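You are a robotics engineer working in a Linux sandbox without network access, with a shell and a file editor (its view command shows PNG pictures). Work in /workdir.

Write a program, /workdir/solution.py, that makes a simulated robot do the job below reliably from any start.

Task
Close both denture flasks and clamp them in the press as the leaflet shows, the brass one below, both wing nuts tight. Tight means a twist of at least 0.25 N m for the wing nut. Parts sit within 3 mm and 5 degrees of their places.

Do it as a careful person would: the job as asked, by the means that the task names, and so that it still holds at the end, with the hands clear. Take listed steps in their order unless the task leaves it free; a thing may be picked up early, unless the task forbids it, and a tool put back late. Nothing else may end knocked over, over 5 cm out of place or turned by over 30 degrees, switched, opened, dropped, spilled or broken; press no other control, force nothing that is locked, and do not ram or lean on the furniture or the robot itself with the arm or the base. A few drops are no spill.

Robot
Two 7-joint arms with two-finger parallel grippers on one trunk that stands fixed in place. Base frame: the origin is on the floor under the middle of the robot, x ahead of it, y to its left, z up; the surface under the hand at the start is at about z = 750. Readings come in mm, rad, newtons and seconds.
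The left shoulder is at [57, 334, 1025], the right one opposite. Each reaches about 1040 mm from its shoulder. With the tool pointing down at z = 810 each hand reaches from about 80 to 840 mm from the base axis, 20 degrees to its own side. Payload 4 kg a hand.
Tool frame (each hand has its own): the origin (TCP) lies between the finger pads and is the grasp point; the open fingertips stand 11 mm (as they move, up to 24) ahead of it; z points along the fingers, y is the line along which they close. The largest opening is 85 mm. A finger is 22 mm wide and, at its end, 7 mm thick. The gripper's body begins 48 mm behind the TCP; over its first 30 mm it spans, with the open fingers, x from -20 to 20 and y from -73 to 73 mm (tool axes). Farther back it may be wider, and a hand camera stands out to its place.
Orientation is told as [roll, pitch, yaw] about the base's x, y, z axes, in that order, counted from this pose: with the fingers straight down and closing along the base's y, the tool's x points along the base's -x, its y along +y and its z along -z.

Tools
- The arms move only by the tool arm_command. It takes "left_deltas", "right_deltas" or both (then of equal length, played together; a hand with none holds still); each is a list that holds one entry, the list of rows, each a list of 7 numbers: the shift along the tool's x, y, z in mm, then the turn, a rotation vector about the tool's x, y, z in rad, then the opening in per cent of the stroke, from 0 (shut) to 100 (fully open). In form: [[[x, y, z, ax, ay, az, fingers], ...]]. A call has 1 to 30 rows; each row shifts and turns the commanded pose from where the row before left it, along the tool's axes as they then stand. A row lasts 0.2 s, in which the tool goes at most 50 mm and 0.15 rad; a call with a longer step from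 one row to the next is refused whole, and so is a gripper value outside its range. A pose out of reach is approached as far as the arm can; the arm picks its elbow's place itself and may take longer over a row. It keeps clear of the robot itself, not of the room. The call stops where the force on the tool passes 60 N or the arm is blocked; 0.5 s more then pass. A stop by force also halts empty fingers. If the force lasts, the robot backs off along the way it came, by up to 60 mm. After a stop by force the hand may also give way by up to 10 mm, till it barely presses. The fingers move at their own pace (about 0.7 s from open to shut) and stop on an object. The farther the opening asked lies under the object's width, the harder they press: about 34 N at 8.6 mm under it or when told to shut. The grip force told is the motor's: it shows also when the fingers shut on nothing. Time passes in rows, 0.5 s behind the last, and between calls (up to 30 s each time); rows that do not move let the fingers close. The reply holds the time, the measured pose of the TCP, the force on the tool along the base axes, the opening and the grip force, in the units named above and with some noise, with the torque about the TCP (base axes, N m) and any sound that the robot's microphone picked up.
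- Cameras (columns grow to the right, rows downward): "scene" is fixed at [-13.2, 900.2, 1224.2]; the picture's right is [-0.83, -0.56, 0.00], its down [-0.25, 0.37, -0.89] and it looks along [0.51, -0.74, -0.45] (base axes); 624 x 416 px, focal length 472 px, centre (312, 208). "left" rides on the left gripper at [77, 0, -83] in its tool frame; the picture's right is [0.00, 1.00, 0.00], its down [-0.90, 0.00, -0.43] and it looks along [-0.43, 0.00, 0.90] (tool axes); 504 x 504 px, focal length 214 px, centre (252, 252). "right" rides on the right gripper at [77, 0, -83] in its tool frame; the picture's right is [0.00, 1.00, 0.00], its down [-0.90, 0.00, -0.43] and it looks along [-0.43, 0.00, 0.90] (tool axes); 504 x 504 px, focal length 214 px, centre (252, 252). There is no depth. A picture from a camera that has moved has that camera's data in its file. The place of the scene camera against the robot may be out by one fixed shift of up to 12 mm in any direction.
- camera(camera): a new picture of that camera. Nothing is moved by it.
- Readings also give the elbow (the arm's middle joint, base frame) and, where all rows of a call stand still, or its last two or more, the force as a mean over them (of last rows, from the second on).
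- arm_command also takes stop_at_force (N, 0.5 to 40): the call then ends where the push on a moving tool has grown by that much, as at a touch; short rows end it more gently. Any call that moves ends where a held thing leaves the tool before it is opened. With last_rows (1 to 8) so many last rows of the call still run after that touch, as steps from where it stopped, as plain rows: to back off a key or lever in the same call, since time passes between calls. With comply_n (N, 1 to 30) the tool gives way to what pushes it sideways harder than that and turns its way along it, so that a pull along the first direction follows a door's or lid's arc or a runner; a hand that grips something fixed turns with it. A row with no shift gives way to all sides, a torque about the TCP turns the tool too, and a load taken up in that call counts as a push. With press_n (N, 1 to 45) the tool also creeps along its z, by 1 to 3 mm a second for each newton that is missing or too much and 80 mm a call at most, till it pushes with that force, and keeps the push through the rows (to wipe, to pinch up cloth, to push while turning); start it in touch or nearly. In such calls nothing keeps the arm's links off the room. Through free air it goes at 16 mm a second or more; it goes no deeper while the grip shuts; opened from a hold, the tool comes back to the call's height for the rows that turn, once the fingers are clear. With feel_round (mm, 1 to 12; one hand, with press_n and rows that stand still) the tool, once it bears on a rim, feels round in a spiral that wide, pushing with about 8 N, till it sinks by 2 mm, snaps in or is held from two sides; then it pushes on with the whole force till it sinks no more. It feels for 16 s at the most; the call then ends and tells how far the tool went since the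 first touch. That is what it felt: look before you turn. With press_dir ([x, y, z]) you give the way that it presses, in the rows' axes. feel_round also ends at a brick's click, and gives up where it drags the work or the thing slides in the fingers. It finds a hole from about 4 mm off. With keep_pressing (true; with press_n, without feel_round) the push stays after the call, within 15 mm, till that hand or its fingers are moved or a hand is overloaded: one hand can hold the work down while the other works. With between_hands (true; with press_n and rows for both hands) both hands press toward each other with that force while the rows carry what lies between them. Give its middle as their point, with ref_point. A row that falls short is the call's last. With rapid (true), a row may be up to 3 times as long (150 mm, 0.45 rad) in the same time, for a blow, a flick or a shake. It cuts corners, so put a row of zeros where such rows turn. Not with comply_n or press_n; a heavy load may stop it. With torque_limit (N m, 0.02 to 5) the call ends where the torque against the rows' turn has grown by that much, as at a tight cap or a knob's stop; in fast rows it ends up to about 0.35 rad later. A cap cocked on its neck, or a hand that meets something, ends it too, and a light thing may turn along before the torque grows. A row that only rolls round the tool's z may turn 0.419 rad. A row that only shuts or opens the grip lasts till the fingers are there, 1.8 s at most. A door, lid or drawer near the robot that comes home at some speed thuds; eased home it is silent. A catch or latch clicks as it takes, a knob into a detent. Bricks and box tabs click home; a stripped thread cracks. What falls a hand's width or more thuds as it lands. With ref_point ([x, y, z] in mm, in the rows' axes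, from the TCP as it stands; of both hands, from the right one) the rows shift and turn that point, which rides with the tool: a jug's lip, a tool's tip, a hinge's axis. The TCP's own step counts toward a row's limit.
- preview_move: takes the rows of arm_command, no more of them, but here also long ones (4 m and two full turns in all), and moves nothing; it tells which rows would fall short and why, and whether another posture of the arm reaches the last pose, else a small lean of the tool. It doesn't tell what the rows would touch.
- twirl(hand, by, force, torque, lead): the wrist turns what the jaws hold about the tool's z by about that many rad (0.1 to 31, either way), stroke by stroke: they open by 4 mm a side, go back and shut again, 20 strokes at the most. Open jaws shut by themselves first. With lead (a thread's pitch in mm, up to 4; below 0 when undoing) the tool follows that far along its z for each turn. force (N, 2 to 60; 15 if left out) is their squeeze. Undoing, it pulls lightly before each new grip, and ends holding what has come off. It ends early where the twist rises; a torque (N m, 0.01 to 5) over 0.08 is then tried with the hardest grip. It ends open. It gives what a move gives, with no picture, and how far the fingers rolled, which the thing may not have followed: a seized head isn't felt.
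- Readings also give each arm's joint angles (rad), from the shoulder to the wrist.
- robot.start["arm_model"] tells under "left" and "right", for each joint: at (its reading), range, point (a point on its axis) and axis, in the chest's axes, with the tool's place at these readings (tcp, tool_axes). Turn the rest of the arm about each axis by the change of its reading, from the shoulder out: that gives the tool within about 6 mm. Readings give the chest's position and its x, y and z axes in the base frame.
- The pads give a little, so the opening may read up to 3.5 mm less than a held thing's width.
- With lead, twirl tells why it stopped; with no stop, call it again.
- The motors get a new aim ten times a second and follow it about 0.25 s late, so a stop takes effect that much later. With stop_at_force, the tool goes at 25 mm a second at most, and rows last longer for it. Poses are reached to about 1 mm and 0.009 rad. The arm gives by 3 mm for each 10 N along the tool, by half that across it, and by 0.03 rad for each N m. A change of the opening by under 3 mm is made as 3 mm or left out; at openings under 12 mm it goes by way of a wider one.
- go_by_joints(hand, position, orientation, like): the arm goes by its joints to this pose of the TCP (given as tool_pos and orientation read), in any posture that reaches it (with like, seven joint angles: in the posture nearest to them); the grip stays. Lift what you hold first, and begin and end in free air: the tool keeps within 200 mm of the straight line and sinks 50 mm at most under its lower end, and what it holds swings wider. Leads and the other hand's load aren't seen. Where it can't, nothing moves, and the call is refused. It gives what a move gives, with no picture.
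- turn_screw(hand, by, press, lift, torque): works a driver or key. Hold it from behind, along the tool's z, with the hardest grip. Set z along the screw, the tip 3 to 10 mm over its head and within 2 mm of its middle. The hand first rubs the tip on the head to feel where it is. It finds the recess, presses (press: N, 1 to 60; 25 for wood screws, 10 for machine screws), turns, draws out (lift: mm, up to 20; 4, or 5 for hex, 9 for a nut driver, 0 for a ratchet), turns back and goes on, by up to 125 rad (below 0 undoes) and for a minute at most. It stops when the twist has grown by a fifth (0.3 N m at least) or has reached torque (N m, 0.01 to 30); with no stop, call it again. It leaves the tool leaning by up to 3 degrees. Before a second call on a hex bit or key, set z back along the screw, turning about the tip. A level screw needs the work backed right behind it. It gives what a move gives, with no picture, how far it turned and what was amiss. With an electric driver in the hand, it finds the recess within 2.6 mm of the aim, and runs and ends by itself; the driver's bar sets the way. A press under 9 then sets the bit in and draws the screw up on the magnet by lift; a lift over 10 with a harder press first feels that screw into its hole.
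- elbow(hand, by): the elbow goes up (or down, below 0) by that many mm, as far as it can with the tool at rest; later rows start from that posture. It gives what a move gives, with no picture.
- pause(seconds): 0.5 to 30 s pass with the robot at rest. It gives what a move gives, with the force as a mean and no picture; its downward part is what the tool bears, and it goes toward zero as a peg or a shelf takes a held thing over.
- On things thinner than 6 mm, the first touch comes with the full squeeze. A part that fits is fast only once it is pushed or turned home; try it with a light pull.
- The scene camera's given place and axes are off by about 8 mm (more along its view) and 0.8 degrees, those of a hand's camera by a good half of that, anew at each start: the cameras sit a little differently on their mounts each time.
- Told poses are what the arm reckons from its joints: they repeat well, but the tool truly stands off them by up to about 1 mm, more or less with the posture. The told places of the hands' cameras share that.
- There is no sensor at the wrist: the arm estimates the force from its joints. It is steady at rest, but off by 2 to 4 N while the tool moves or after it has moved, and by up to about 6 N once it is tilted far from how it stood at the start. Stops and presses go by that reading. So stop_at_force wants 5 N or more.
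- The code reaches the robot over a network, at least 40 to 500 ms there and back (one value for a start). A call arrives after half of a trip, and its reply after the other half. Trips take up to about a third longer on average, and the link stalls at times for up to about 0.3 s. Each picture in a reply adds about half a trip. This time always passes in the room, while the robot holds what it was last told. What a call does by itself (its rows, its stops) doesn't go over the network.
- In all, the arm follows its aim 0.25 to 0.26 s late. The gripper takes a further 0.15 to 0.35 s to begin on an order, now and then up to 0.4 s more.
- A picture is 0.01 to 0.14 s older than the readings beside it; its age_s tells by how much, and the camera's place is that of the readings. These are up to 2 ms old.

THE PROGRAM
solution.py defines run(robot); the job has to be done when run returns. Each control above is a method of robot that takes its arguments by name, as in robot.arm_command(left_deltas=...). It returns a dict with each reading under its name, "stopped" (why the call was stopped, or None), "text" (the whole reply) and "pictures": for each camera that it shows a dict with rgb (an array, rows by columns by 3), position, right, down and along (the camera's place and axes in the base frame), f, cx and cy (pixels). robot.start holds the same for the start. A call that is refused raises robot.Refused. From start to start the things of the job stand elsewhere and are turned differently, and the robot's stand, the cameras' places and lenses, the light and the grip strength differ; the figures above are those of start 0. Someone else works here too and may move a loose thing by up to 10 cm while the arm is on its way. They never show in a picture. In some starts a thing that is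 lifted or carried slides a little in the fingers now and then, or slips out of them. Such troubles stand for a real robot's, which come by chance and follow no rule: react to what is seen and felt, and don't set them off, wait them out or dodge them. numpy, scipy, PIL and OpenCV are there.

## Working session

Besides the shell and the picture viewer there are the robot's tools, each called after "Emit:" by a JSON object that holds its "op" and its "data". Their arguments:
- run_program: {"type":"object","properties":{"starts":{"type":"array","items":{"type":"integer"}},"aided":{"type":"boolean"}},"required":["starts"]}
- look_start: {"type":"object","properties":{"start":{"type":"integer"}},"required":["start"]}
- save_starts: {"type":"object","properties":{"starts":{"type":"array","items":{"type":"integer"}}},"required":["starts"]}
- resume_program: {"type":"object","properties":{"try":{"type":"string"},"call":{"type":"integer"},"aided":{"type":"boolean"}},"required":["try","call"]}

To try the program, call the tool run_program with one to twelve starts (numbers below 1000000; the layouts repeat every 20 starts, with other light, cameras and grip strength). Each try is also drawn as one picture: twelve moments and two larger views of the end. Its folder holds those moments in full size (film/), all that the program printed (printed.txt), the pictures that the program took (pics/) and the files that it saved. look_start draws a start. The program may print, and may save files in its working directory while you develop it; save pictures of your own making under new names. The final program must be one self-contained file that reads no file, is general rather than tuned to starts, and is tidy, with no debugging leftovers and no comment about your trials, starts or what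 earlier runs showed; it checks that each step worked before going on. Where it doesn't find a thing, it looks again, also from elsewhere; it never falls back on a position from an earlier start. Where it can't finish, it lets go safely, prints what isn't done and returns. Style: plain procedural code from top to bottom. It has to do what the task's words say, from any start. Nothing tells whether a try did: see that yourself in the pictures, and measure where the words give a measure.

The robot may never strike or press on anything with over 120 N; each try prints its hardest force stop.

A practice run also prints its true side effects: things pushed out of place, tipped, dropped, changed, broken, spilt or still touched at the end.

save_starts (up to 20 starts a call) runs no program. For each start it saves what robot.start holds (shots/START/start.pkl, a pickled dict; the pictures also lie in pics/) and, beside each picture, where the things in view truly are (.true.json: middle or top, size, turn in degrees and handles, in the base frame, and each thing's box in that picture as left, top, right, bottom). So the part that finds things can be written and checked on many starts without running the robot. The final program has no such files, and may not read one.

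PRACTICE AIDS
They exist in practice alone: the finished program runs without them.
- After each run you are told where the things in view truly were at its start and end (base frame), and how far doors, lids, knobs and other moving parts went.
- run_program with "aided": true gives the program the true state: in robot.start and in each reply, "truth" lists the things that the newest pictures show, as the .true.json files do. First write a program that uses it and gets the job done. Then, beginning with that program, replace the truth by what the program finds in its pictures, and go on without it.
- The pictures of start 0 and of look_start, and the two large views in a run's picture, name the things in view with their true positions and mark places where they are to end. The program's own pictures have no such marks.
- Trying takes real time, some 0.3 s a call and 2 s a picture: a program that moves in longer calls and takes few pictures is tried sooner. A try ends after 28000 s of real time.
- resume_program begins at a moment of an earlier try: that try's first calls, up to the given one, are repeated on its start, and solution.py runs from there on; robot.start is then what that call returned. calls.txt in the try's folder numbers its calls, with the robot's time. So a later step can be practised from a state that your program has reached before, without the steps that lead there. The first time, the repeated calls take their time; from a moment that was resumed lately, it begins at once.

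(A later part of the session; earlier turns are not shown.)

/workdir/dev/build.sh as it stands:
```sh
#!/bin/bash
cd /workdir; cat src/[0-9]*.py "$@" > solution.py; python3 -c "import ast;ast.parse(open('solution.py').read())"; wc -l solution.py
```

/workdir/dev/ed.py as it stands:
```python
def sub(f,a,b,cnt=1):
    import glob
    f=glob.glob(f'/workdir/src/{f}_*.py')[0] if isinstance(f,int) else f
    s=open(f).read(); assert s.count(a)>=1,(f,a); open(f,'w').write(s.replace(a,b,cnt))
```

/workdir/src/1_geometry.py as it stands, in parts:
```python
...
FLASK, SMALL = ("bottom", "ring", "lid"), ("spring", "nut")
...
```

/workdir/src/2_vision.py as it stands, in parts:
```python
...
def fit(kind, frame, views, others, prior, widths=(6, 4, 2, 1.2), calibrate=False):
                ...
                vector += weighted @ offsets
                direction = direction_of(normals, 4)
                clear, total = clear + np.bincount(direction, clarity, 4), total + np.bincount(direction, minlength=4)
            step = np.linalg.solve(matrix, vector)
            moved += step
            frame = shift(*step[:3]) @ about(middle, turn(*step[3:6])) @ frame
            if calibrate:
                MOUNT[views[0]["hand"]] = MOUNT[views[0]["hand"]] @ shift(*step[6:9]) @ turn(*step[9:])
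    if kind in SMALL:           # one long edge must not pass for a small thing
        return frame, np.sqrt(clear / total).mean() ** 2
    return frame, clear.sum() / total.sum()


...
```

```bash
cd /workdir; cat src/6_*.py; cat dev/harness.py
```

```text
# ---------------------------------------------------------------- taking and setting down

def pose_near(hand, frame):
    return pose_of(hand, frame, AIM[hand][3])


def back_off(hand):
    move(hand, pose_near(hand, frame_of(AIM[hand]) @ shift(z=-APPROACH)), speed=15)


def holds(hand, grip):
    return -5 < finger_gap(hand) - grip["width"] < 4


def pick_up(hand, thing, grip, views):
    kind = thing["kind"]
    thing["tried"].append((hand, grip["frame"]))
    make_room_for(hand)
    set_fingers(hand, grip["opening"])
    travel(hand, pose_of(hand, thing["frame"] @ grip["frame"] @ shift(z=-APPROACH)))
    view = look(hand)
    frame, score = fit(kind, thing["frame"], [view], others_than(thing), freedom(3, 3, 1, 0.02, 0.02, 0.05), (2, 1.2))
    if score < 0.6 * SURE[kind] or norm(frame[:3, 3] - thing["frame"][:3, 3]) > 4:
        thing["tried"].clear()
        raise Trouble("it has been moved")
    settle(thing, views + [view])
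    goal = pose_near(hand, thing["frame"] @ grip["frame"])
    STATE.update(busy=hand, opening=grip["opening"])
    if touch(hand, goal) and norm(AIM[hand][:3] - goal[:3]) > 2.5:
        raise Trouble("the fingers met something")
    set_fingers(hand, 0)
    if not holds(hand, grip):
        raise Trouble("the grip missed")
    STATE["held"] = thing
    thing.update(grip=grip, held=inv(tool(hand)) @ thing["frame"])
    if kind == "lid":           # a heavy lid swings down in the fingers: let it roll on its far ear, not drag
        move(hand, *[pose_near(hand, swung(thing["frame"], grip, angle)) for angle in np.arange(1, 12) * 0.1], speed=10)
    move(hand, raised(AIM[hand], 25), speed=10)
    see_held(hand, thing)


def see_held(hand, thing):
    """Look how the thing lies in the fingers. Returns the view."""
    kind, grip, view = thing["kind"], thing["grip"], look(hand)
    if finger_gap(hand) < 2:
        lose(hand)
    if not holds(hand, grip):
        raise Trouble("it has shifted in the fingers")
    axes, others = view["tool"], others_than(thing)
    prior = freedom(1, 0.5, 0.5, 0.005, 0.01, 0.03, axes=axes) if kind in SMALL else freedom(8, 4, 8, 0.05, 0.15, 0.1, axes=axes)
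    stayed = fit(kind, axes @ thing["held"], [view], others, prior, (2, 1.5, 1.2))
    swings = np.arange(-1.6, 0.11, 0.08) if kind == "lid" else np.arange(-0.24, 0.25, 0.08)
    frames = [axes @ about(grip["pivot"], turn(y=swing)) @ inv(grip["frame"]) for swing in swings]
    slid = match(kind, frames, np.mgrid[-8:9:2, -4:5:2, -8:9:2].reshape(3, -1).T @ axes[:3, :3].T, [view], others, prior, 3)
    frame, score = slid if slid[1] > stayed[1] + 0.1 else stayed
    if score > 0.6 * SURE[kind]:
        thing["held"] = inv(axes) @ frame
    thing["frame"] = view["tool"] @ thing["held"]
    return view


def way_down(thing, seat):
    """The tool's frames from the first touch of the held thing till it lies on the seat."""
    kind, grip, held = thing["kind"], thing["grip"], thing["held"]
    axis = np.cross(held[:3, 2], grip["frame"][2, :3])
    angle = math.atan2(norm(axis), held[:3, 2] @ grip["frame"][2, :3])
    if angle > 0.07 and kind != "lid":
        return [seat @ inv(held)]
    level = about(held[:3, 3] if kind in SMALL else grip["pivot"], turn(*axis * angle / (norm(axis) + 1e-9))) @ held
    if angle < 0.07:
        return [seat @ inv(level)]
    return [swung(seat, dict(grip, frame=inv(level)), swing, 2.5) for swing in np.linspace(angle, 0, 12)]


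def hover_over(hand, thing, seat):
    kind, grip, way = thing["kind"], thing["grip"], way_down(thing, seat)
    goal, load = raised(pose_of(hand, way[0]), clearance(kind, seat)), load_of(kind, thing["held"])
    if kind == "lid" and (len(way) > 1 or thing["colour"] == "brass"):
        load = np.concatenate([load_of(kind, about(grip["pivot"], turn(y=-swing)) @ inv(grip["frame"]))
                               for swing in (0, 0.5, 1, 1.5)])
        goal[2] = seat[2, 3] + 2 * EAR + 34
    travel(hand, goal, load)


def refit_press(view):
    """Correct the press's frame, with all that sits in it, by this view. Returns the correction."""
    press = STATE["press"]
    if len(visible_edges(view, SHAPES["press"], press["frame"], others_than(press))[0]) < 80:
        return np.eye(4)
    frame, score = fit("press", press["frame"], [view], others_than(press), freedom(1, 1, 0.02, 1e-4, 1e-4, 0.008), (3, 2, 1.2))
    if score < 0.7 * SURE["press"]:
        STATE["stale"] = True
        raise Trouble("the press is not where it was")
    return shift_press(frame)


def sits_on(thing, seat):
    """Whether the thing's frame is that of the seat, as near as pictures tell."""
    kind = thing["kind"]
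    error = inv(seat) @ thing["frame"]
    x, y, z = middle_of(kind, error) - SHAPES[kind]["middle"]
    if kind in SMALL:
        return math.hypot(x, y) < 5 and (-4 < z < 10 if kind == "spring" else -14 < z < 4)
    return (math.hypot(x, y) < 3 and abs(z) < 2.5 and tilt_of(error) < 0.05
            and abs(wrap(yaw_of(error), 2 * PI if kind == "bottom" else PI)) < 0.07)


def feel_home(hand):
    """Feel round, pressing lightly, till the held thing sinks onto its pins or posts."""
    command(hand, [AIM[hand]] * 2, press_n=8, feel_round=3, press_dir=(-tool(hand)[2, :3]).tolist())


def lower_onto(hand, thing, seat):
    way = [pose_near(hand, frame) for frame in way_down(thing, seat)]
    move(hand, raised(way[0], clearance(thing["kind"], seat)), speed=15)
    touch(hand, *way, raised(way[-1], -3), force=9)


def release(hand):
    thing, STATE["held"] = STATE["held"], None
    thing["frame"] = tool(hand) @ thing["held"]
    set_fingers(hand, min(round(finger_gap(hand)) + 8, OPEN))
    back_off(hand)
    STATE["busy"] = None


def set_aside(hand, thing, spot):
    hover_over(hand, thing, spot)
    see_held(hand, thing)
    lower_onto(hand, thing, spot)
    release(hand)
    thing["tried"].clear()


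def set_in_press(hand, thing, seat):
    if thing["kind"] == "nut":      # leave the wrist room for the first turn
        seat = seat @ turn(z=STROKE / 2 - twist_of(hand, pose_of(hand, seat @ inv(thing["held"]))))
    for _ in range(4):
        hover_over(hand, thing, seat)
        seat = refit_press(see_held(hand, thing)) @ seat
        lower_onto(hand, thing, seat)
        see_held(hand, thing)
        if thing["kind"] == "nut" or not sits_on(thing, seat):
            feel_home(hand)
            see_held(hand, thing)
        if sits_on(thing, seat) and (thing["kind"] != "nut" or start_thread(hand, thing)):
            return
        lift = pose_of(hand, way_down(thing, seat)[0])[2] + clearance(thing["kind"], seat) - AIM[hand][2]
        if touch(hand, raised(AIM[hand], lift), force=10):
            raise Trouble("it is stuck")
        see_held(hand, thing)
    raise Trouble("it does not go into its place")


def is_fast(hand):
    """Pull lightly, and tell whether the held thing stays behind."""
    start = pose_near(hand, tool(hand))
    move(hand, raised(start, 3.5))
    pull = AIM[hand][2] - tool(hand)[2, 3] - GIVE * STATE["reply"][hand + "_wrist_force"][2]
    move(hand, start)
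    return pull > 3.2


def put_down(hand, thing):
    """Set the held thing down where it can be taken again, unless it is fast where it is."""
    if not is_fast(hand):
        spots = sorted(free_spots(thing), key=lambda spot: spot[1] + strain(hand, pose_of(hand, spot[0] @ thing["grip"]["frame"])))
        for spot, _ in spots[:3]:
            with contextlib.suppress(Trouble):
                return STATE["held"] and set_aside(hand, thing, spot)
        touch(hand, raised(AIM[hand], TABLE - 3 - lowest_point(thing["kind"], tool(hand) @ thing["held"])))
    release(hand)


def let_go():
    """After a trouble: set down what is held, and draw the hand clear."""
    hand = STATE["busy"]
    with contextlib.suppress(Trouble):
        if STATE["held"]:
            put_down(hand, STATE["held"])
    with contextlib.suppress(Trouble):
        if STATE["busy"]:
            STATE.update(held=None, busy=None)
            set_fingers(hand, max(STATE["opening"], min(round(finger_gap(hand)) + 8, OPEN)))
            back_off(hand)


# ---------------------------------------------------------------- the wing nuts
# A nut on its post is only ever turned forward: turned back, it would take the loose press with it.

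PITCH, STROKE = 1.5, PI
SPRING_TOP = TABLE + BASE_HEIGHT + 2 * sum(HEIGHT[kind] for kind in FLASK) + HEIGHT["bar"] + HEIGHT["spring"]
NUT_GRIP, PAST_WINGS = pinch((0, 0, 4.5), 0, 21), 62
TIGHT = 0.6     # N m as the arm reads it, which is up to 0.3 more than the nut gets


def screwed(frame, angle):
    return frame @ shift(z=-PITCH * angle / (2 * PI)) @ turn(z=-angle)


def twist_nut(hand, nut, turning):
    """Turn the held nut down to the end of the wrist's stroke. Tells whether it got tight first."""
    start, grip = AIM[hand][3], inv(nut["frame"]) @ frame_of(AIM[hand])
    angles = np.linspace(0, twist_of(hand, AIM[hand]) + STROKE / 2, 9)[1:]
    tight = move(hand, *[pose_of(hand, screwed(nut["frame"], angle) @ grip, start - angle) for angle in angles],
                 turning=turning, torque_limit=TIGHT)
    nut["frame"] = screwed(nut["frame"], start - AIM[hand][3])
    return tight


def start_thread(hand, nut):
    """Give the nut its first turn, and tell whether it then holds against a pull."""
    AIM[hand] = pose_near(hand, tool(hand))
    nut["frame"] = shift(*nut["frame"][:2, 3], TABLE + nut["place"][2, 3]) @ turn(z=yaw_of(nut["frame"]))
    twist_nut(hand, nut, 0.14)
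    if is_fast(hand):
        STATE["held"], nut["done"] = None, True
    return nut["done"]


def beside_wings(hand, nut):
    """The pose to take the nut in, with the wrist near the start of its stroke."""
    pose = pose_of(hand, nut["frame"] @ NUT_GRIP["frame"])
    twist = twist_of(hand, pose)
    return pose + (0, 0, 0, 0.6 + wrap(twist - 0.6, PI) - twist, 0, 0)


def take_nut(hand, nut):
    set_fingers(hand, PAST_WINGS)
    pose = beside_wings(hand, nut)
    move(hand, np.r_[AIM[hand][:3], pose[3], AIM[hand][4:]], turning=0.4)
    move(hand, pose, speed=10)
    set_fingers(hand, 0)
    if not 16 < finger_gap(hand) < 36:
        raise Trouble("the grip on the nut missed")


def leave_nut(hand):
    set_fingers(hand, PAST_WINGS)
    back_off(hand)
    STATE["busy"] = None


def run_down(hand, nut):
    """Turn the nut down till it is just over its spring."""
    while nut["frame"][2, 3] > SPRING_TOP + PITCH:
        take_nut(hand, nut)
        if twist_nut(hand, nut, 0.4):
            break
    leave_nut(hand)


def tighten(nut):
    """Give the nut up to two strokes. Tells whether it was tight already."""
    hand = min(SHOULDER, key=lambda side: strain(side, raised(beside_wings(side, nut), APPROACH)))
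    make_room_for(hand)
    set_fingers(hand, PAST_WINGS)
    travel(hand, raised(beside_wings(hand, nut), 30))
    view = look(hand)
    refit_press(view)
    frame, score = match("nut", [nut["frame"] @ turn(z=lag) for lag in np.arange(-0.3, 1, 0.15)], offset_grid(2, 1),
                         [view], others_than(nut), freedom(1, 1, 0.02, 1e-4, 1e-4, 0.2))
    if score < 0.6 * SURE["nut"]:
        raise Trouble("it is not seen on its post")
    nut["frame"] = shift(*frame[:2, 3], nut["frame"][2, 3]) @ turn(z=yaw_of(frame))
    before = nut["frame"][2, 3]
    STATE.update(busy=hand, opening=PAST_WINGS)
    for _ in range(2):
        take_nut(hand, nut)
        tight = twist_nut(hand, nut, 0.14)
        if tight:
            break
    leave_nut(hand)
    return tight and before - nut["frame"][2, 3] < PITCH / 5


# ================================================================ development harness
import pickle as _pk, time as _tm, traceback as _tb
np.set_printoptions(precision=1, suppress=True, linewidth=200)
_H = dict(truth=[], log=open("log.txt", "w"), n=0, views=[])
def _log(*a):
    print(f"[{STATE['reply']['time_s']:.0f}]", *a, file=_H["log"], flush=True)
def _err(kind, F, name=""):
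    ts = [t for t in _H["truth"] if t["name"].split()[-1] == kind and (kind not in FLASK or t["name"][:5] == name[:5])]
    if not ts or F is None: return "-"
    c = apply(F, [0, 0, ts[0]["size"][2] / 2]); t = min(ts, key=lambda t: norm(c - t["centre"]))
    per = 360 if kind == "bottom" else 180
    y = "" if kind == "spring" else f" y{(math.degrees(yaw_of(F)) - t['yaw'] + per / 2) % per - per / 2:.0f}"
    return f"err{(c - t['centre']).round(1)}{y} t{math.degrees(tilt_of(F)):.0f}/{t['tilt']}"
def _terr(thing): return _err(thing["kind"], thing["frame"], thing.get("name", ""))
_call = call
def call(control, **a):
    r = _call(control, **a)
    if control == "arm_command":
        h = "left" if "left_deltas" in a else "right"; _H["pull"], _H["last"] = _H.get("last"), (r[h + "_tool_pos"][2], r[h + "_wrist_force"][2]); _H["pull"] = (_H["pull"] or ())[:2] + _H["last"]
    if control == "camera": _H["cam"] = _H.get("cam", 0) + 1
    if r.get("truth") and control == "camera":
        _H["truth"] = r["truth"]
        for t in r["truth"]:
            old = [u for u in _H.get("all", []) if u["name"] == t["name"]]
            busy = [q for q in THINGS if q.get("tried") and not q["done"] and q["kind"] == t["name"].split()[-1]]
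            if old and not busy and t["centre"][2] < 850 and len(old) >= (2 if t["name"].split()[-1] in SMALL else 1) and min(norm(np.array(t["centre"]) - u["centre"]) for u in old) > 6:
                _log("MOVED", t["name"], [u["centre"] for u in old], "->", t["centre"], t.get("yaw"), t.get("tilt"))
        _H["all"] = r["truth"] + [t for t in _H.get("all", []) if all(norm(np.array(t["centre"]) - u["centre"]) > 2 for u in r["truth"])]
    if r.get("stopped") and control != "camera": _log("   stop", {k: v for k, v in a.items() if "deltas" not in k}, r["stopped"][:110])
    for k in r:
        if "sound" in k or "heard" in k or "feel" in k: _log("   ", k, r[k])
    if control in ("arm_command", "go_by_joints"):
        h = a.get("hand") or ("left" if "left_deltas" in a else "right")
        print(r["time_s"], control[:2], h, *r[h + "_joint angles"], *r[h + "_elbow"], *r[h + "_tool_pos"], *r[h + "_wrist_force"], file=_H.setdefault("j", open("joints.txt", "w") if "j" not in _H else None), flush=True)
    if "right_elbow" in r and STATE["table"][0, 1] + 95 > r["right_elbow"][1]: _log("   ELBOW", r["right_elbow"])
    return r
_mv = make_view
def make_view(hand, picture, tool, gap):
    v = _mv(hand, picture, tool, gap); _H["n"] += 1; v["n"] = _H["n"]
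    _pk.dump(dict(hand=hand, pic={**picture, "rgb": np.asarray(picture["rgb"], np.uint8)}, tool=tool, gap=gap, truth=_H["truth"], mount=dict(MOUNT), tint=dict(TABLE_TINT), table=STATE["table"],
                  things=[{k: w for k, w in t.items()} for t in THINGS], aim=dict(AIM), opening=dict(OPENING), time=STATE["reply"]["time_s"]), open(f"v{_H['n']:03d}.pkl", "wb"))
    return v
_fit = fit
def fit(*a, **k):
    r = _fit(*a, **k); _H["score"] = r[1]; _H.setdefault("scores", []).append(r[1]); return r
_match = match
def match(*a, **k):
    r = _match(*a, **k); _H["mscore"] = r[1]; return r
def _wrap(name, after):
    f = globals()[name]
    def g(*a, **k):
        t0 = _tm.process_time(); _H["scores"] = []
        r = f(*a, **k); s = after(r, *a, **k)
        if s: _log(name, s, f"cpu{_tm.process_time() - t0:.0f}" if _tm.process_time() - t0 > 4 else "")
        return r
    globals()[name] = g
_wrap("find_press", lambda r: f"{_err('press', STATE['press']['frame'])} s{np.array(_H['scores'][-8:]).round(2).tolist()} table {STATE['table'].ravel()}")
def _stock(r, v):
    _H["truth"] = _H["all"] if "all" in _H and not any(t.get("done") for t in THINGS) else _H["truth"]
    return "; ".join(f"{t['name']} {'?' if t['frame'] is None else _terr(t)}" for t in THINGS if "name" in t and not t["done"])
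_wrap("take_stock", _stock)
_wrap("inspect", lambda r, t: f"== {t['name']} v{_H['n']} {'ok' if r else 'FAIL'} s{_H['score']:.2f} m{_H['mscore']:.2f} {_terr(t)}")
_wrap("choose", lambda r, t, s, **k: "none" if r is None else f"{r[0]} cost{r[2]['cost']:.1f} w{r[2]['width']} pick{pose_of(r[0], r[1] @ r[2]['frame'])} put{pose_of(r[0], r[3] @ r[2]['frame'])}")
_wrap("settle", lambda r, t, v: f"v{_H['n']} s{r:.2f} {_terr(t)}" if len(v) != 2 else "")
def _held(r, h, t):
    D = t["held"] @ t["grip"]["frame"]; d = t["held"][:3, 3] - inv(t["grip"]["frame"])[:3, 3]
    return f"v{_H['n']} s{_H['scores'][0]:.2f}/{_H['mscore']:.2f} gap{finger_gap(h)} fz{STATE['reply'][h + '_wrist_force'][2]} slid{d} rot{np.degrees(rotation_vector(D))} {_terr(t)} z{t['frame'][2, 3] - TABLE:.1f}"
_wrap("see_held", _held)
_wrap("refit_press", lambda r, v: f"s{_H['score']:.2f} {_err('press', STATE['press']['frame'])}")
def _sits(r, t, s):
    e = inv(s) @ t["frame"]
    return f"{r} {middle_of(t['kind'], e) - SHAPES[t['kind']]['middle']} y{math.degrees(wrap(yaw_of(e), PI)):.1f} t{math.degrees(tilt_of(e)):.1f}" if norm(e[:3, 3]) < 60 else ""
_wrap("sits_on", _sits)
_wrap("start_thread", lambda r, h, n: f"{r} {AIM[h][:3]} {STATE['reply'][h + '_wrist_force']}")
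def _nuts(): return " ".join(f"({t['centre'][2]:.0f},{t['yaw']:.0f})" for t in sorted(_H["truth"], key=lambda t: t["centre"][1]) if "nut" in t["name"] and t["centre"][2] > 900)
_wrap("tighten", lambda r, n: f"{n['name']} {r} m{_H['mscore']:.2f} z{n['frame'][2, 3]:.2f} {_nuts()}")
_wrap("twist_nut", lambda r, h, n, t: f"{r} Mz{STATE['reply'][h + '_moment'][2]} gap{finger_gap(h)} F{STATE['reply'][h + '_wrist_force']}" if r or t < 0.2 else "")
_wrap("look_again", lambda r, x: f"{_err('press', STATE['press']['frame'])}")
_wrap("out_of_posture", lambda r, h: f"{h} {STATE['reply'][h + '_joint angles']}" if r else "")
_wrap("is_fast", lambda r, h: f"{r} {_H['pull']}")
_wrap("see_in_press", lambda r, t, v: f"{r} m{_H['mscore']:.2f}")
_wrap("let_go", lambda r: "done")
_ti = Trouble.__init__
def _tinit(self, *a): Exception.__init__(self, *a); _log("TROUBLE", *a, f"v{_H['n']}", [f.name for f in _tb.extract_stack()[-7:-1] if f.name not in ("g",)])
Trouble.__init__ = _tinit
```

```bash
cd /workdir; cat dev/ed.py dev/scores.py; python3 - <<'E'
exec(open('dev/ed.py').read())
sub(2,'''    if kind in SMALL:           # one long edge must not pass for a small thing''','''    if kind == "nut":           # one long edge must not pass for it''')
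E
dev/build.sh dev/harness.py; ls runs | tail -12
```

```text
def sub(f,a,b,cnt=1):
    import glob
    f=glob.glob(f'/workdir/src/{f}_*.py')[0] if isinstance(f,int) else f
    s=open(f).read(); assert s.count(a)>=1,(f,a); open(f,'w').write(s.replace(a,b,cnt))
exec(open('/workdir/dev/rv.py').read())
import re
for run in sys.argv[1:]:
  for d in sorted(glob.glob(f'/workdir/runs/{run}_*')):
    r=d.split('/')[-1]; out=[]
    for m in list(re.finditer(r'== (\w+ (?:nut|spring)) v(\d+) (\w+) s([\d.]+).*err\[ *(\S+)',open(d+'/log.txt').read()))[:7]:
        n=int(m[2]); vs=[V(r,n-1),V(r,n)]; t=TH(m[1]); k=t['kind']
        sp=middle_of(k,t['frame'])[:2]; t['frame'],s=locate(k,sp,vs,others_than(t)); s2=settle(t,vs)
        c=middle_of(k,t['frame']); e=min(norm(c-q['centre']) for q in vs[1]['truth'] if k in q['name']) if any(k in q['name'] for q in vs[1]['truth']) else 99
        out.append(f"{k[0]}{m[4]}>{s:.2f}/{s2:.2f}{'' if e<5 else '!%d'%e}")
    print(r,*out,flush=True)
1682 solution.py
032_start20
033_start21
033_start22
033_start26
033_start7
034_start21
035_start21
035_start25
035_start29
035_start36
035_start38
035_start7
```

Emit:
{"op": "run_program", "data": {"starts": [7,25,36], "aided": true}}

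```text
start 7: the program ran to its end; ended at 959 s after 414 calls; force stops 0; side effects: none; picture: runs/036_start7/film.png
truly, at the start (base frame, mm): flask press middle [475.0, 129.0, 843.0], turned -79.0 degrees; brass flask bottom middle [349.0, 593.0, 775.0], turned 102.0 degrees; brass flask ring middle [534.0, 544.0, 775.0], turned 102.0 degrees; brass flask lid middle [522.0, 361.0, 766.0], turned 143.0 degrees; alloy flask bottom middle [317.0, -318.0, 778.0], turned 100.0 degrees; alloy flask ring middle [541.0, -114.0, 775.0], turned -90.0 degrees; alloy flask lid middle [556.0, -317.0, 766.0], turned -132.0 degrees; pressure bar middle [430.0, -310.0, 767.0], turned 98.0 degrees; press spring middle [337.0, 460.0, 769.0], turned -76.0 degrees; press spring middle [352.0, 79.0, 761.0], turned 61.0 degrees; wing nut middle [326.0, 153.0, 763.0], turned -130.0 degrees; wing nut middle [347.0, 295.0, 771.0], turned 65.0 degrees; left flask board middle [465.0, 429.0, 760.0], turned -91.0 degrees; right flask board middle [457.0, -184.0, 758.0], turned -90.0 degrees; flask press leaflet middle [785.0, 105.0, 883.0], turned -92.0 degrees
truly, at the end (base frame, mm): flask press middle [475.0, 129.0, 843.0], turned -79.0 degrees; brass flask bottom middle [475.0, 129.0, 786.0], turned -80.0 degrees; brass flask ring middle [476.0, 129.0, 807.0], turned 100.0 degrees; brass flask lid middle [476.0, 129.0, 826.0], turned 100.0 degrees; alloy flask bottom middle [476.0, 129.0, 848.0], turned -79.0 degrees; alloy flask ring middle [476.0, 128.0, 869.0], turned -79.0 degrees; alloy flask lid middle [476.0, 128.0, 888.0], turned -79.0 degrees; pressure bar middle [476.0, 129.0, 896.0], turned 100.0 degrees; press spring middle [464.0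, 193.0, 913.0], turned -86.0 degrees; press spring middle [488.0, 63.0, 912.0], turned 59.0 degrees; wing nut middle [463.0, 194.0, 937.0], turned 82.0 degrees; wing nut middle [487.0, 64.0, 936.0], turned 75.0 degrees; left flask board middle [465.0, 429.0, 760.0], turned -91.0 degrees; right flask board middle [457.0, -184.0, 758.0], turned -90.0 degrees
Both flasks are clamped in the press and both nuts are tight.

start 25: the program ran to its end; ended at 1261 s after 499 calls; force stops 0; side effects: none; picture: runs/036_start25/film.png
truly, at the start (base frame, mm): flask press middle [633.0, 61.0, 843.0], turned -102.0 degrees; brass flask bottom middle [485.0, 443.0, 778.0], turned 36.0 degrees; brass flask ring middle [668.0, 506.0, 772.0], turned 70.0 degrees; brass flask lid middle [617.0, 235.0, 766.0], turned 82.0 degrees; alloy flask bottom middle [457.0, -180.0, 778.0], turned -85.0 degrees; alloy flask ring middle [610.0, -157.0, 775.0], turned -104.0 degrees; alloy flask lid middle [653.0, -353.0, 766.0], turned 109.0 degrees; pressure bar middle [472.0, -347.0, 768.0], turned -108.0 degrees; press spring middle [682.0, 370.0, 769.0], turned 104.0 degrees; press spring middle [359.0, 309.0, 761.0], turned -149.0 degrees; wing nut middle [501.0, 66.0, 763.0], turned 147.0 degrees; wing nut middle [411.0, 232.0, 771.0], turned -130.0 degrees; right flask board middle [547.0, -243.0, 758.0], turned -85.0 degrees; left flask board middle [556.0, 344.0, 760.0], turned -93.0 degrees
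truly, at the end (base frame, mm): flask press middle [634.0, 61.0, 843.0], turned -102.0 degrees; brass flask bottom middle [634.0, 61.0, 786.0], turned -101.0 degrees; brass flask ring middle [634.0, 61.0, 807.0], turned -102.0 degrees; brass flask lid middle [634.0, 61.0, 826.0], turned 78.0 degrees; alloy flask bottom middle [634.0, 61.0, 848.0], turned -102.0 degrees; alloy flask ring middle [634.0, 61.0, 869.0], turned -102.0 degrees; alloy flask lid middle [634.0, 61.0, 888.0], turned 79.0 degrees; pressure bar middle [634.0, 61.0, 896.0], turned 78.0 degrees; press spring middle [647.0, 125.0, 913.0], turned 91.0 degrees; press spring middle [621.0, -3.0, 913.0], turned -147.0 degrees; wing nut middle [647.0, 126.0, 937.0], turned -160.0 degrees; wing nut middle [620.0, -3.0, 937.0], turned -68.0 degrees; left flask board middle [556.0, 344.0, 760.0], turned -93.0 degrees; right flask board middle [547.0, -243.0, 758.0], turned -85.0 degrees
alloy bottom: it has slipped out of the fingers
first nut: it has slipped out of the fingers
first nut: the grip missed
Both flasks are clamped in the press and both nuts are tight.

start 36: the program ran to its end; ended at 1056 s after 489 calls; force stops 0; side effects: none; picture: runs/036_start36/film.png
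truly, at the start (base frame, mm): flask press middle [489.0, 108.0, 843.0], turned -100.0 degrees; brass flask bottom middle [373.0, 443.0, 778.0], turned -100.0 degrees; brass flask ring middle [518.0, 485.0, 775.0], turned -14.0 degrees; brass flask lid middle [455.0, 322.0, 766.0], turned 89.0 degrees; alloy flask bottom middle [295.0, -1.0, 776.0], turned 141.0 degrees; alloy flask ring middle [521.0, -59.0, 775.0], turned 93.0 degrees; alloy flask lid middle [413.0, -213.0, 766.0], turned 162.0 degrees; pressure bar middle [274.0, -231.0, 768.0], turned -89.0 degrees; press spring middle [300.0, 175.0, 761.0], turned -120.0 degrees; press spring middle [382.0, 591.0, 761.0], turned -92.0 degrees; wing nut middle [198.0, 434.0, 763.0], turned -40.0 degrees; wing nut middle [368.0, 137.0, 763.0], turned 96.0 degrees; left flask board middle [405.0, 390.0, 760.0], turned -90.0 degrees; right flask board middle [405.0, -160.0, 758.0], turned -90.0 degrees; flask press leaflet middle [727.0, 115.0, 883.0], turned -91.0 degrees
truly, at the end (base frame, mm): flask press middle [488.0, 108.0, 843.0], turned -100.0 degrees; brass flask bottom middle [489.0, 108.0, 786.0], turned -100.0 degrees; brass flask ring middle [489.0, 109.0, 807.0], turned -100.0 degrees; brass flask lid middle [489.0, 109.0, 826.0], turned 80.0 degrees; alloy flask bottom middle [490.0, 108.0, 848.0], turned -100.0 degrees; alloy flask ring middle [490.0, 108.0, 869.0], turned 80.0 degrees; alloy flask lid middle [489.0, 108.0, 888.0], turned -100.0 degrees; pressure bar middle [489.0, 109.0, 896.0], turned 80.0 degrees; press spring middle [500.0, 173.0, 912.0], turned -111.0 degrees; press spring middle [478.0, 44.0, 913.0], turned -94.0 degrees; wing nut middle [500.0, 173.0, 936.0], turned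 94.0 degrees; wing nut middle [477.0, 43.0, 937.0], turned 117.0 degrees; left flask board middle [405.0, 390.0, 760.0], turned -90.0 degrees; right flask board middle [405.0, -160.0, 758.0], turned -90.0 degrees
second nut: it has slipped out of the fingers
Both flasks are clamped in the press and both nuts are tight.
```

```bash
cd /workdir; for s in 7 25 36; do echo == $s; grep -E "TROUBLE|MOVED|ELBOW|is_fast|tighten|FAIL|choose none|cpu[0-9]{2}" runs/036_start$s/log.txt | cut -c1-170; done
```

```text
== 7
[87] find_press err[-0.4 -0.3  0. ] y-1 t0/0 s[0.75, 0.79, 0.77, 0.81] table [ 242. -486.  990.  732.] cpu10
[87] take_stock brass bottom err[-1.5  1.6 -2.8] y0 t5/7; brass ring err[ 0.4 -0.2 -3.3] y-1 t2/0; brass lid err[-0.  -0.8  0.3] y-0 t1/0; alloy bottom err[-0.5 -0.8 -0.1
[557] is_fast True (958.3, -11.4, 958.3, -5.2) 
[731] is_fast True (958.4, -10.2, 958.4, -5.7) 
[878] tighten second nut False m0.48 z923.24 (938,49) (938,-118) 
[911] tighten first nut False m0.45 z923.94 (936,79) (938,-118) 
[931] tighten second nut True m0.41 z923.09 (936,79) (937,82) 
[951] tighten first nut True m0.51 z923.79 (936,75) (937,82) 
== 25
[94] take_stock brass bottom err[ 1.3 -0.2 -1.5] y0 t3/0; brass ring err[ 1.5  0.2 -0.6] y-0 t6/7; brass lid err[ 1.   0.6 -0.2] y0 t0/0; alloy bottom err[ 1.1 -0.1 -0. ]
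[288] choose none 
[308] TROUBLE it has slipped out of the fingers v38 ['hover_over', 'travel', 'go_clear', 'move', 'command', 'lose']
[643] TROUBLE it has slipped out of the fingers v84 ['hover_over', 'travel', 'go_clear', 'move', 'command', 'lose']
[665] choose none 
[687] TROUBLE the grip missed v89 ['<module>', 'run', 'install', 'attempt', 'move_part', 'pick_up']
[798] is_fast True (961.1, -8.9, 961.1, -4.7) 
[982] is_fast True (960.9, -7.2, 960.9, -4.8) 
[1158] tighten second nut False m0.50 z923.45 (938,-130) (938,62) 
[1201] tighten first nut False m0.51 z923.76 (937,-59) (938,62) 
[1230] tighten second nut True m0.44 z923.29 (937,-59) (937,-144) 
[1254] tighten first nut True m0.54 z923.55 (937,-68) (937,-144) 
== 36
[83] take_stock brass bottom err[-0.6  0.6 -0.6] y0 t1/0; brass ring err[-0.2  0.5 -1.2] y-0 t1/0; brass lid err[-0.2  0.   0.5] y0 t0/0; alloy bottom err[-0.8 -0.3  0.7]
[481] choose none 
[516] MOVED wing nut [[430.0, 320.0, 798.0], [368.0, 137.0, 763.0], [198.0, 434.0, 788.0], [198.0, 434.0, 763.0]] -> [431.0, 321.0, 771.0] 80.0 0
[558] is_fast True (960.7, -10.3, 960.7, -3.3) 
[677] choose none 
[716] MOVED wing nut [[500.0, 173.0, 938.0], [369.0, 171.0, 792.0], [367.0, 137.0, 788.0], [368.0, 137.0, 763.0], [500.0, 173.0, 946.0], [499.0, 175.0, 960.0], [430.0, 32
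[741] TROUBLE it has slipped out of the fingers v97 ['hover_over', 'travel', 'go_clear', 'move', 'command', 'lose']
[800] is_fast True (960.3, -8.9, 960.3, -3.2) 
[930] tighten second nut False m0.46 z924.35 (938,122) (938,50) 
[972] tighten first nut False m0.46 z923.32 (937,-152) (938,50) 
[997] tighten second nut False m0.51 z923.88 (937,-152) (936,101) 
[1016] tighten first nut True m0.52 z923.18 (937,128) (936,101) 
[1030] tighten second nut True m0.43 z923.69 (937,128) (936,99) 
[1048] tighten first nut True m0.53 z923.02 (937,117) (936,99) 
```

Emit:
{"op": "run_program", "data": {"starts": [40,43,44,48,50,51], "aided": true}}

```text
start 40: the program ran to its end; ended at 1176 s after 479 calls; force stops 0; side effects: none; picture: runs/037_start40/film.png
truly, at the start (base frame, mm): flask press middle [455.0, 115.0, 843.0], turned -90.0 degrees; brass flask bottom middle [317.0, 453.0, 778.0], turned -89.0 degrees; brass flask ring middle [574.0, 505.0, 772.0], turned -12.0 degrees; brass flask lid middle [461.0, 315.0, 766.0], turned 17.0 degrees; alloy flask bottom middle [295.0, 126.0, 770.0], turned -40.0 degrees; alloy flask ring middle [279.0, -65.0, 775.0], turned -3.0 degrees; alloy flask lid middle [525.0, -237.0, 766.0], turned -108.0 degrees; pressure bar middle [314.0, -260.0, 770.0], turned 114.0 degrees; press spring middle [380.0, 562.0, 761.0], turned 32.0 degrees; press spring middle [566.0, 44.0, 761.0], turned 133.0 degrees; wing nut middle [297.0, 557.0, 759.0], turned 12.0 degrees; wing nut middle [362.0, 246.0, 771.0], turned -69.0 degrees; right flask board middle [412.0, -157.0, 758.0], turned -93.0 degrees; left flask board middle [403.0, 385.0, 760.0], turned -89.0 degrees; flask press leaflet middle [739.0,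 103.0, 883.0], turned -91.0 degrees
truly, at the end (base frame, mm): flask press middle [455.0, 115.0, 843.0], turned -90.0 degrees; brass flask bottom middle [456.0, 115.0, 786.0], turned -90.0 degrees; brass flask ring middle [456.0, 115.0, 807.0], turned -90.0 degrees; brass flask lid middle [456.0, 115.0, 826.0], turned 90.0 degrees; alloy flask bottom middle [455.0, 115.0, 848.0], turned -90.0 degrees; alloy flask ring middle [455.0, 115.0, 869.0], turned -90.0 degrees; alloy flask lid middle [456.0, 115.0, 888.0], turned -90.0 degrees; pressure bar middle [456.0, 115.0, 896.0], turned -90.0 degrees; press spring middle [456.0, 49.0, 913.0], turned 29.0 degrees; press spring middle [456.0, 180.0, 913.0], turned 135.0 degrees; wing nut middle [455.0, 49.0, 937.0], turned 109.0 degrees; wing nut middle [455.0, 181.0, 937.0], turned 13.0 degrees; left flask board middle [403.0, 385.0, 760.0], turned -89.0 degrees; right flask board middle [412.0, -157.0, 758.0], turned -93.0 degrees
bar: it has slipped out of the fingers
Both flasks are clamped in the press and both nuts are tight.

start 43: the program ran to its end; ended at 947 s after 432 calls; force stops 0; side effects: none; picture: runs/037_start43/film.png
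truly, at the start (base frame, mm): flask press middle [444.0, 113.0, 843.0], turned -91.0 degrees; brass flask bottom middle [277.0, 523.0, 778.0], turned 38.0 degrees; brass flask ring middle [589.0, 470.0, 772.0], turned -22.0 degrees; brass flask lid middle [499.0, 320.0, 766.0], turned -90.0 degrees; alloy flask bottom middle [297.0, -65.0, 778.0], turned 15.0 degrees; alloy flask ring middle [472.0, -113.0, 775.0], turned 105.0 degrees; alloy flask lid middle [539.0, -292.0, 765.0], turned -60.0 degrees; pressure bar middle [399.0, -291.0, 763.0], turned 93.0 degrees; press spring middle [332.0, 215.0, 761.0], turned -87.0 degrees; press spring middle [320.0, 53.0, 761.0], turned 10.0 degrees; wing nut middle [332.0, 162.0, 763.0], turned 101.0 degrees; wing nut middle [423.0, 583.0, 763.0], turned -84.0 degrees; left flask board middle [405.0, 390.0, 760.0], turned -90.0 degrees; right flask board middle [399.0, -145.0, 758.0], turned -91.0 degrees; flask press leaflet middle [729.0, 131.0, 883.0], turned -92.0 degrees
truly, at the end (base frame, mm): flask press middle [444.0, 113.0, 843.0], turned -91.0 degrees; brass flask bottom middle [444.0, 112.0, 786.0], turned -92.0 degrees; brass flask ring middle [444.0, 112.0, 807.0], turned -92.0 degrees; brass flask lid middle [444.0, 112.0, 826.0], turned -92.0 degrees; alloy flask bottom middle [444.0, 112.0, 848.0], turned -92.0 degrees; alloy flask ring middle [444.0, 112.0, 869.0], turned 89.0 degrees; alloy flask lid middle [444.0, 112.0, 888.0], turned 89.0 degrees; pressure bar middle [444.0, 112.0, 896.0], turned -92.0 degrees; press spring middle [442.0, 47.0, 912.0], turned -99.0 degrees; press spring middle [445.0, 178.0, 913.0], turned 2.0 degrees; wing nut middle [445.0, 179.0, 937.0], turned -137.0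 degrees; wing nut middle [442.0, 47.0, 936.0], turned -111.0 degrees; left flask board middle [405.0, 390.0, 760.0], turned -90.0 degrees; right flask board middle [399.0, -145.0, 758.0], turned -91.0 degrees; flask press leaflet middle [729.0, 131.0, 883.0], turned -92.0 degrees
Both flasks are clamped in the press and both nuts are tight.

start 44: the program ran to its end; ended at 1172 s after 455 calls; force stops 0; side effects: none; picture: runs/037_start44/film.png
truly, at the start (base frame, mm): flask press middle [464.0, 102.0, 843.0], turned -97.0 degrees; brass flask bottom middle [281.0, 246.0, 778.0], turned -109.0 degrees; brass flask ring middle [579.0, 486.0, 774.0], turned -102.0 degrees; brass flask lid middle [472.0, 292.0, 766.0], turned 0.0 degrees; alloy flask bottom middle [299.0, 12.0, 775.0], turned 90.0 degrees; alloy flask ring middle [532.0, -115.0, 775.0], turned 3.0 degrees; alloy flask lid middle [519.0, -290.0, 766.0], turned 76.0 degrees; pressure bar middle [328.0, -224.0, 770.0], turned 123.0 degrees; press spring middle [479.0, 420.0, 769.0], turned 132.0 degrees; press spring middle [571.0, 134.0, 761.0], turned -133.0 degrees; wing nut middle [248.0, 91.0, 763.0], turned -157.0 degrees; wing nut middle [350.0, 560.0, 763.0], turned -159.0 degrees; left flask board middle [405.0, 390.0, 760.0], turned -90.0 degrees; flask press leaflet middle [711.0, 147.0, 883.0], turned -89.0 degrees; right flask board middle [400.0, -167.0, 758.0], turned -94.0 degrees
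truly, at the end (base frame, mm): flask press middle [462.0, 102.0, 843.0], turned -101.0 degrees; brass flask bottom middle [463.0, 101.0, 786.0], turned -101.0 degrees; brass flask ring middle [463.0, 101.0, 807.0], turned -101.0 degrees; brass flask lid middle [463.0, 101.0, 826.0], turned 79.0 degrees; alloy flask bottom middle [462.0, 101.0, 848.0], turned -101.0 degrees; alloy flask ring middle [462.0, 101.0, 869.0], turned 79.0 degrees; alloy flask lid middle [461.0, 101.0, 888.0], turned 79.0 degrees; pressure bar middle [462.0, 101.0, 896.0], turned -101.0 degrees; press spring middle [475.0, 166.0, 913.0], turned 118.0 degrees; press spring middle [451.0, 36.0, 912.0], turned -147.0 degrees; wing nut middle [450.0, 37.0, 936.0], turned -125.0 degrees; wing nut middle [474.0, 166.0, 937.0], turned -140.0 degrees; left flask board middle [405.0, 390.0, 760.0], turned -90.0 degrees; right flask board middle [400.0, -167.0, 758.0], turned -94.0 degrees; flask press leaflet middle [711.0, 147.0, 883.0], turned -89.0 degrees
Both flasks are clamped in the press and both nuts are tight.

start 48: the program ran to its end; ended at 1063 s after 458 calls; force stops 0; side effects: none; picture: runs/037_start48/film.png
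truly, at the start (base frame, mm): flask press middle [495.0, 111.0, 843.0], turned -88.0 degrees; brass flask bottom middle [346.0, 448.0, 778.0], turned 72.0 degrees; brass flask ring middle [499.0, 411.0, 775.0], turned 85.0 degrees; brass flask lid middle [487.0, 273.0, 766.0], turned -69.0 degrees; alloy flask bottom middle [297.0, -89.0, 778.0], turned 76.0 degrees; alloy flask ring middle [506.0, -147.0, 775.0], turned -89.0 degrees; alloy flask lid middle [566.0, -296.0, 764.0], turned 114.0 degrees; pressure bar middle [405.0, -294.0, 765.0], turned -79.0 degrees; press spring middle [391.0, 599.0, 761.0], turned -145.0 degrees; press spring middle [329.0, 276.0, 769.0], turned 150.0 degrees; wing nut middle [243.0, 131.0, 763.0], turned -74.0 degrees; wing nut middle [302.0, 329.0, 771.0], turned -136.0 degrees; right flask board middle [419.0, -144.0, 758.0], turned -89.0 degrees; left flask board middle [405.0, 390.0, 760.0], turned -90.0 degrees; flask press leaflet middle [744.0, 110.0, 883.0], turned -93.0 degrees
truly, at the end (base frame, mm): flask press middle [495.0, 111.0, 843.0], turned -88.0 degrees; brass flask bottom middle [495.0, 111.0, 786.0], turned -88.0 degrees; brass flask ring middle [496.0, 111.0, 807.0], turned 92.0 degrees; brass flask lid middle [495.0, 111.0, 826.0], turned -88.0 degrees; alloy flask bottom middle [495.0, 111.0, 848.0], turned -88.0 degrees; alloy flask ring middle [495.0, 111.0, 869.0], turned -88.0 degrees; alloy flask lid middle [495.0, 111.0, 888.0], turned 91.0 degrees; pressure bar middle [495.0, 111.0, 896.0], turned 92.0 degrees; press spring middle [497.0, 44.0, 913.0], turned -159.0 degrees; press spring middle [493.0, 176.0, 913.0], turned 138.0 degrees; wing nut middle [493.0, 177.0, 937.0], turned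 0.0 degrees; wing nut middle [497.0, 45.0, 937.0], turned 24.0 degrees; left flask board middle [405.0, 390.0, 760.0], turned -90.0 degrees; right flask board middle [419.0, -144.0, 758.0], turned -89.0 degrees
second nut: it has slipped out of the fingers
Both flasks are clamped in the press and both nuts are tight.

start 50: the program ran to its end; ended at 269 s after 114 calls; force stops 0; side effects: none; picture: runs/037_start50/film.png
truly, at the start (base frame, mm): flask press middle [482.0, 50.0, 843.0], turned -92.0 degrees; brass flask bottom middle [284.0, 428.0, 778.0], turned -103.0 degrees; brass flask ring middle [514.0, 450.0, 773.0], turned -13.0 degrees; brass flask lid middle [476.0, 252.0, 766.0], turned 158.0 degrees; alloy flask bottom middle [299.0, -98.0, 778.0], turned 82.0 degrees; alloy flask ring middle [492.0, -156.0, 775.0], turned -94.0 degrees; alloy flask lid middle [545.0, -365.0, 766.0], turned 14.0 degrees; pressure bar middle [350.0, -372.0, 762.0], turned -143.0 degrees; press spring middle [344.0, 231.0, 769.0], turned -141.0 degrees; press spring middle [320.0, 141.0, 761.0], turned -102.0 degrees; wing nut middle [297.0, 203.0, 771.0], turned 81.0 degrees; wing nut middle [346.0, 7.0, 763.0], turned 21.0 degrees; right flask board middle [404.0, -220.0, 758.0], turned -94.0 degrees; flask press leaflet middle [697.0, 73.0, 883.0], turned -92.0 degrees; left flask board middle [373.0, 317.0, 760.0], turned -90.0 degrees
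truly, at the end (base frame, mm): flask press middle [482.0, 50.0, 843.0], turned -92.0 degrees; brass flask bottom middle [483.0, 50.0, 786.0], turned -92.0 degrees; brass flask ring middle [484.0, 50.0, 807.0], turned -92.0 degrees; brass flask lid middle [478.0, 263.0, 766.0], turned 158.0 degrees; alloy flask bottom middle [299.0, -98.0, 778.0], turned 82.0 degrees; alloy flask ring middle [492.0, -156.0, 775.0], turned -94.0 degrees; alloy flask lid middle [545.0, -365.0, 766.0], turned 14.0 degrees; pressure bar middle [350.0, -372.0, 762.0], turned -143.0 degrees; press spring middle [345.0, 232.0, 769.0], turned -141.0 degrees; press spring middle [320.0, 141.0, 761.0], turned -102.0 degrees; wing nut middle [298.0, 203.0, 771.0], turned 81.0 degrees; wing nut middle [346.0, 7.0, 763.0], turned 21.0 degrees; left flask board middle [373.0, 317.0, 760.0], turned -90.0 degrees; flask press leaflet middle [697.0, 73.0, 883.0], turned -92.0 degrees
brass ring: it has slipped out of the fingers
brass lid: right hand out of reach, approached as far as the arm can
brass lid: there is no clear way
brass lid: there is no clear way
brass lid: there is no clear way
brass lid: there is no clear way
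brass lid: there is no clear way
brass lid: there is no clear way
brass lid: there is no clear way
brass lid: there is no clear way
brass lid: there is no clear way
Stopped: the brass lid could not be put in place. Not done: brass lid, alloy bottom, alloy ring, alloy lid, bar, first spring, second spring, first nut, second nut, tightening

start 51: the program ran to its end; ended at 1012 s after 440 calls; force stops 0; side effects: none; picture: runs/037_start51/film.png
truly, at the start (base frame, mm): flask press middle [442.0, 114.0, 843.0], turned -102.0 degrees; brass flask bottom middle [321.0, 537.0, 778.0], turned -56.0 degrees; brass flask ring middle [525.0, 519.0, 775.0], turned 167.0 degrees; brass flask lid middle [480.0, 310.0, 766.0], turned 2.0 degrees; alloy flask bottom middle [312.0, -107.0, 778.0], turned -95.0 degrees; alloy flask ring middle [477.0, -102.0, 775.0], turned -123.0 degrees; alloy flask lid middle [484.0, -338.0, 765.0], turned 10.0 degrees; pressure bar middle [334.0, -296.0, 772.0], turned 55.0 degrees; press spring middle [319.0, 196.0, 761.0], turned 176.0 degrees; press spring middle [314.0, 52.0, 761.0], turned -150.0 degrees; wing nut middle [384.0, 347.0, 771.0], turned -147.0 degrees; wing nut middle [291.0, 135.0, 763.0], turned 68.0 degrees; right flask board middle [396.0, -196.0, 758.0], turned -81.0 degrees; flask press leaflet middle [733.0, 111.0, 883.0], turned -80.0 degrees; left flask board middle [392.0, 413.0, 760.0], turned -90.0 degrees
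truly, at the end (base frame, mm): flask press middle [442.0, 114.0, 843.0], turned -102.0 degrees; brass flask bottom middle [443.0, 113.0, 786.0], turned -101.0 degrees; brass flask ring middle [442.0, 113.0, 807.0], turned 78.0 degrees; brass flask lid middle [442.0, 113.0, 826.0], turned 78.0 degrees; alloy flask bottom middle [442.0, 113.0, 848.0], turned -102.0 degrees; alloy flask ring middle [443.0, 113.0, 869.0], turned -102.0 degrees; alloy flask lid middle [443.0, 113.0, 888.0], turned 79.0 degrees; pressure bar middle [443.0, 113.0, 896.0], turned 78.0 degrees; press spring middle [430.0, 48.0, 913.0], turned 174.0 degrees; press spring middle [455.0, 178.0, 913.0], turned -164.0 degrees; wing nut middle [456.0, 178.0, 937.0], turned -147.0 degrees; wing nut middle [429.0, 49.0, 937.0], turned 16.0 degrees; left flask board middle [392.0, 413.0, 760.0], turned -90.0 degrees; right flask board middle [396.0, -196.0, 758.0], turned -81.0 degrees
second spring: it has been moved
Both flasks are clamped in the press and both nuts are tight.
```

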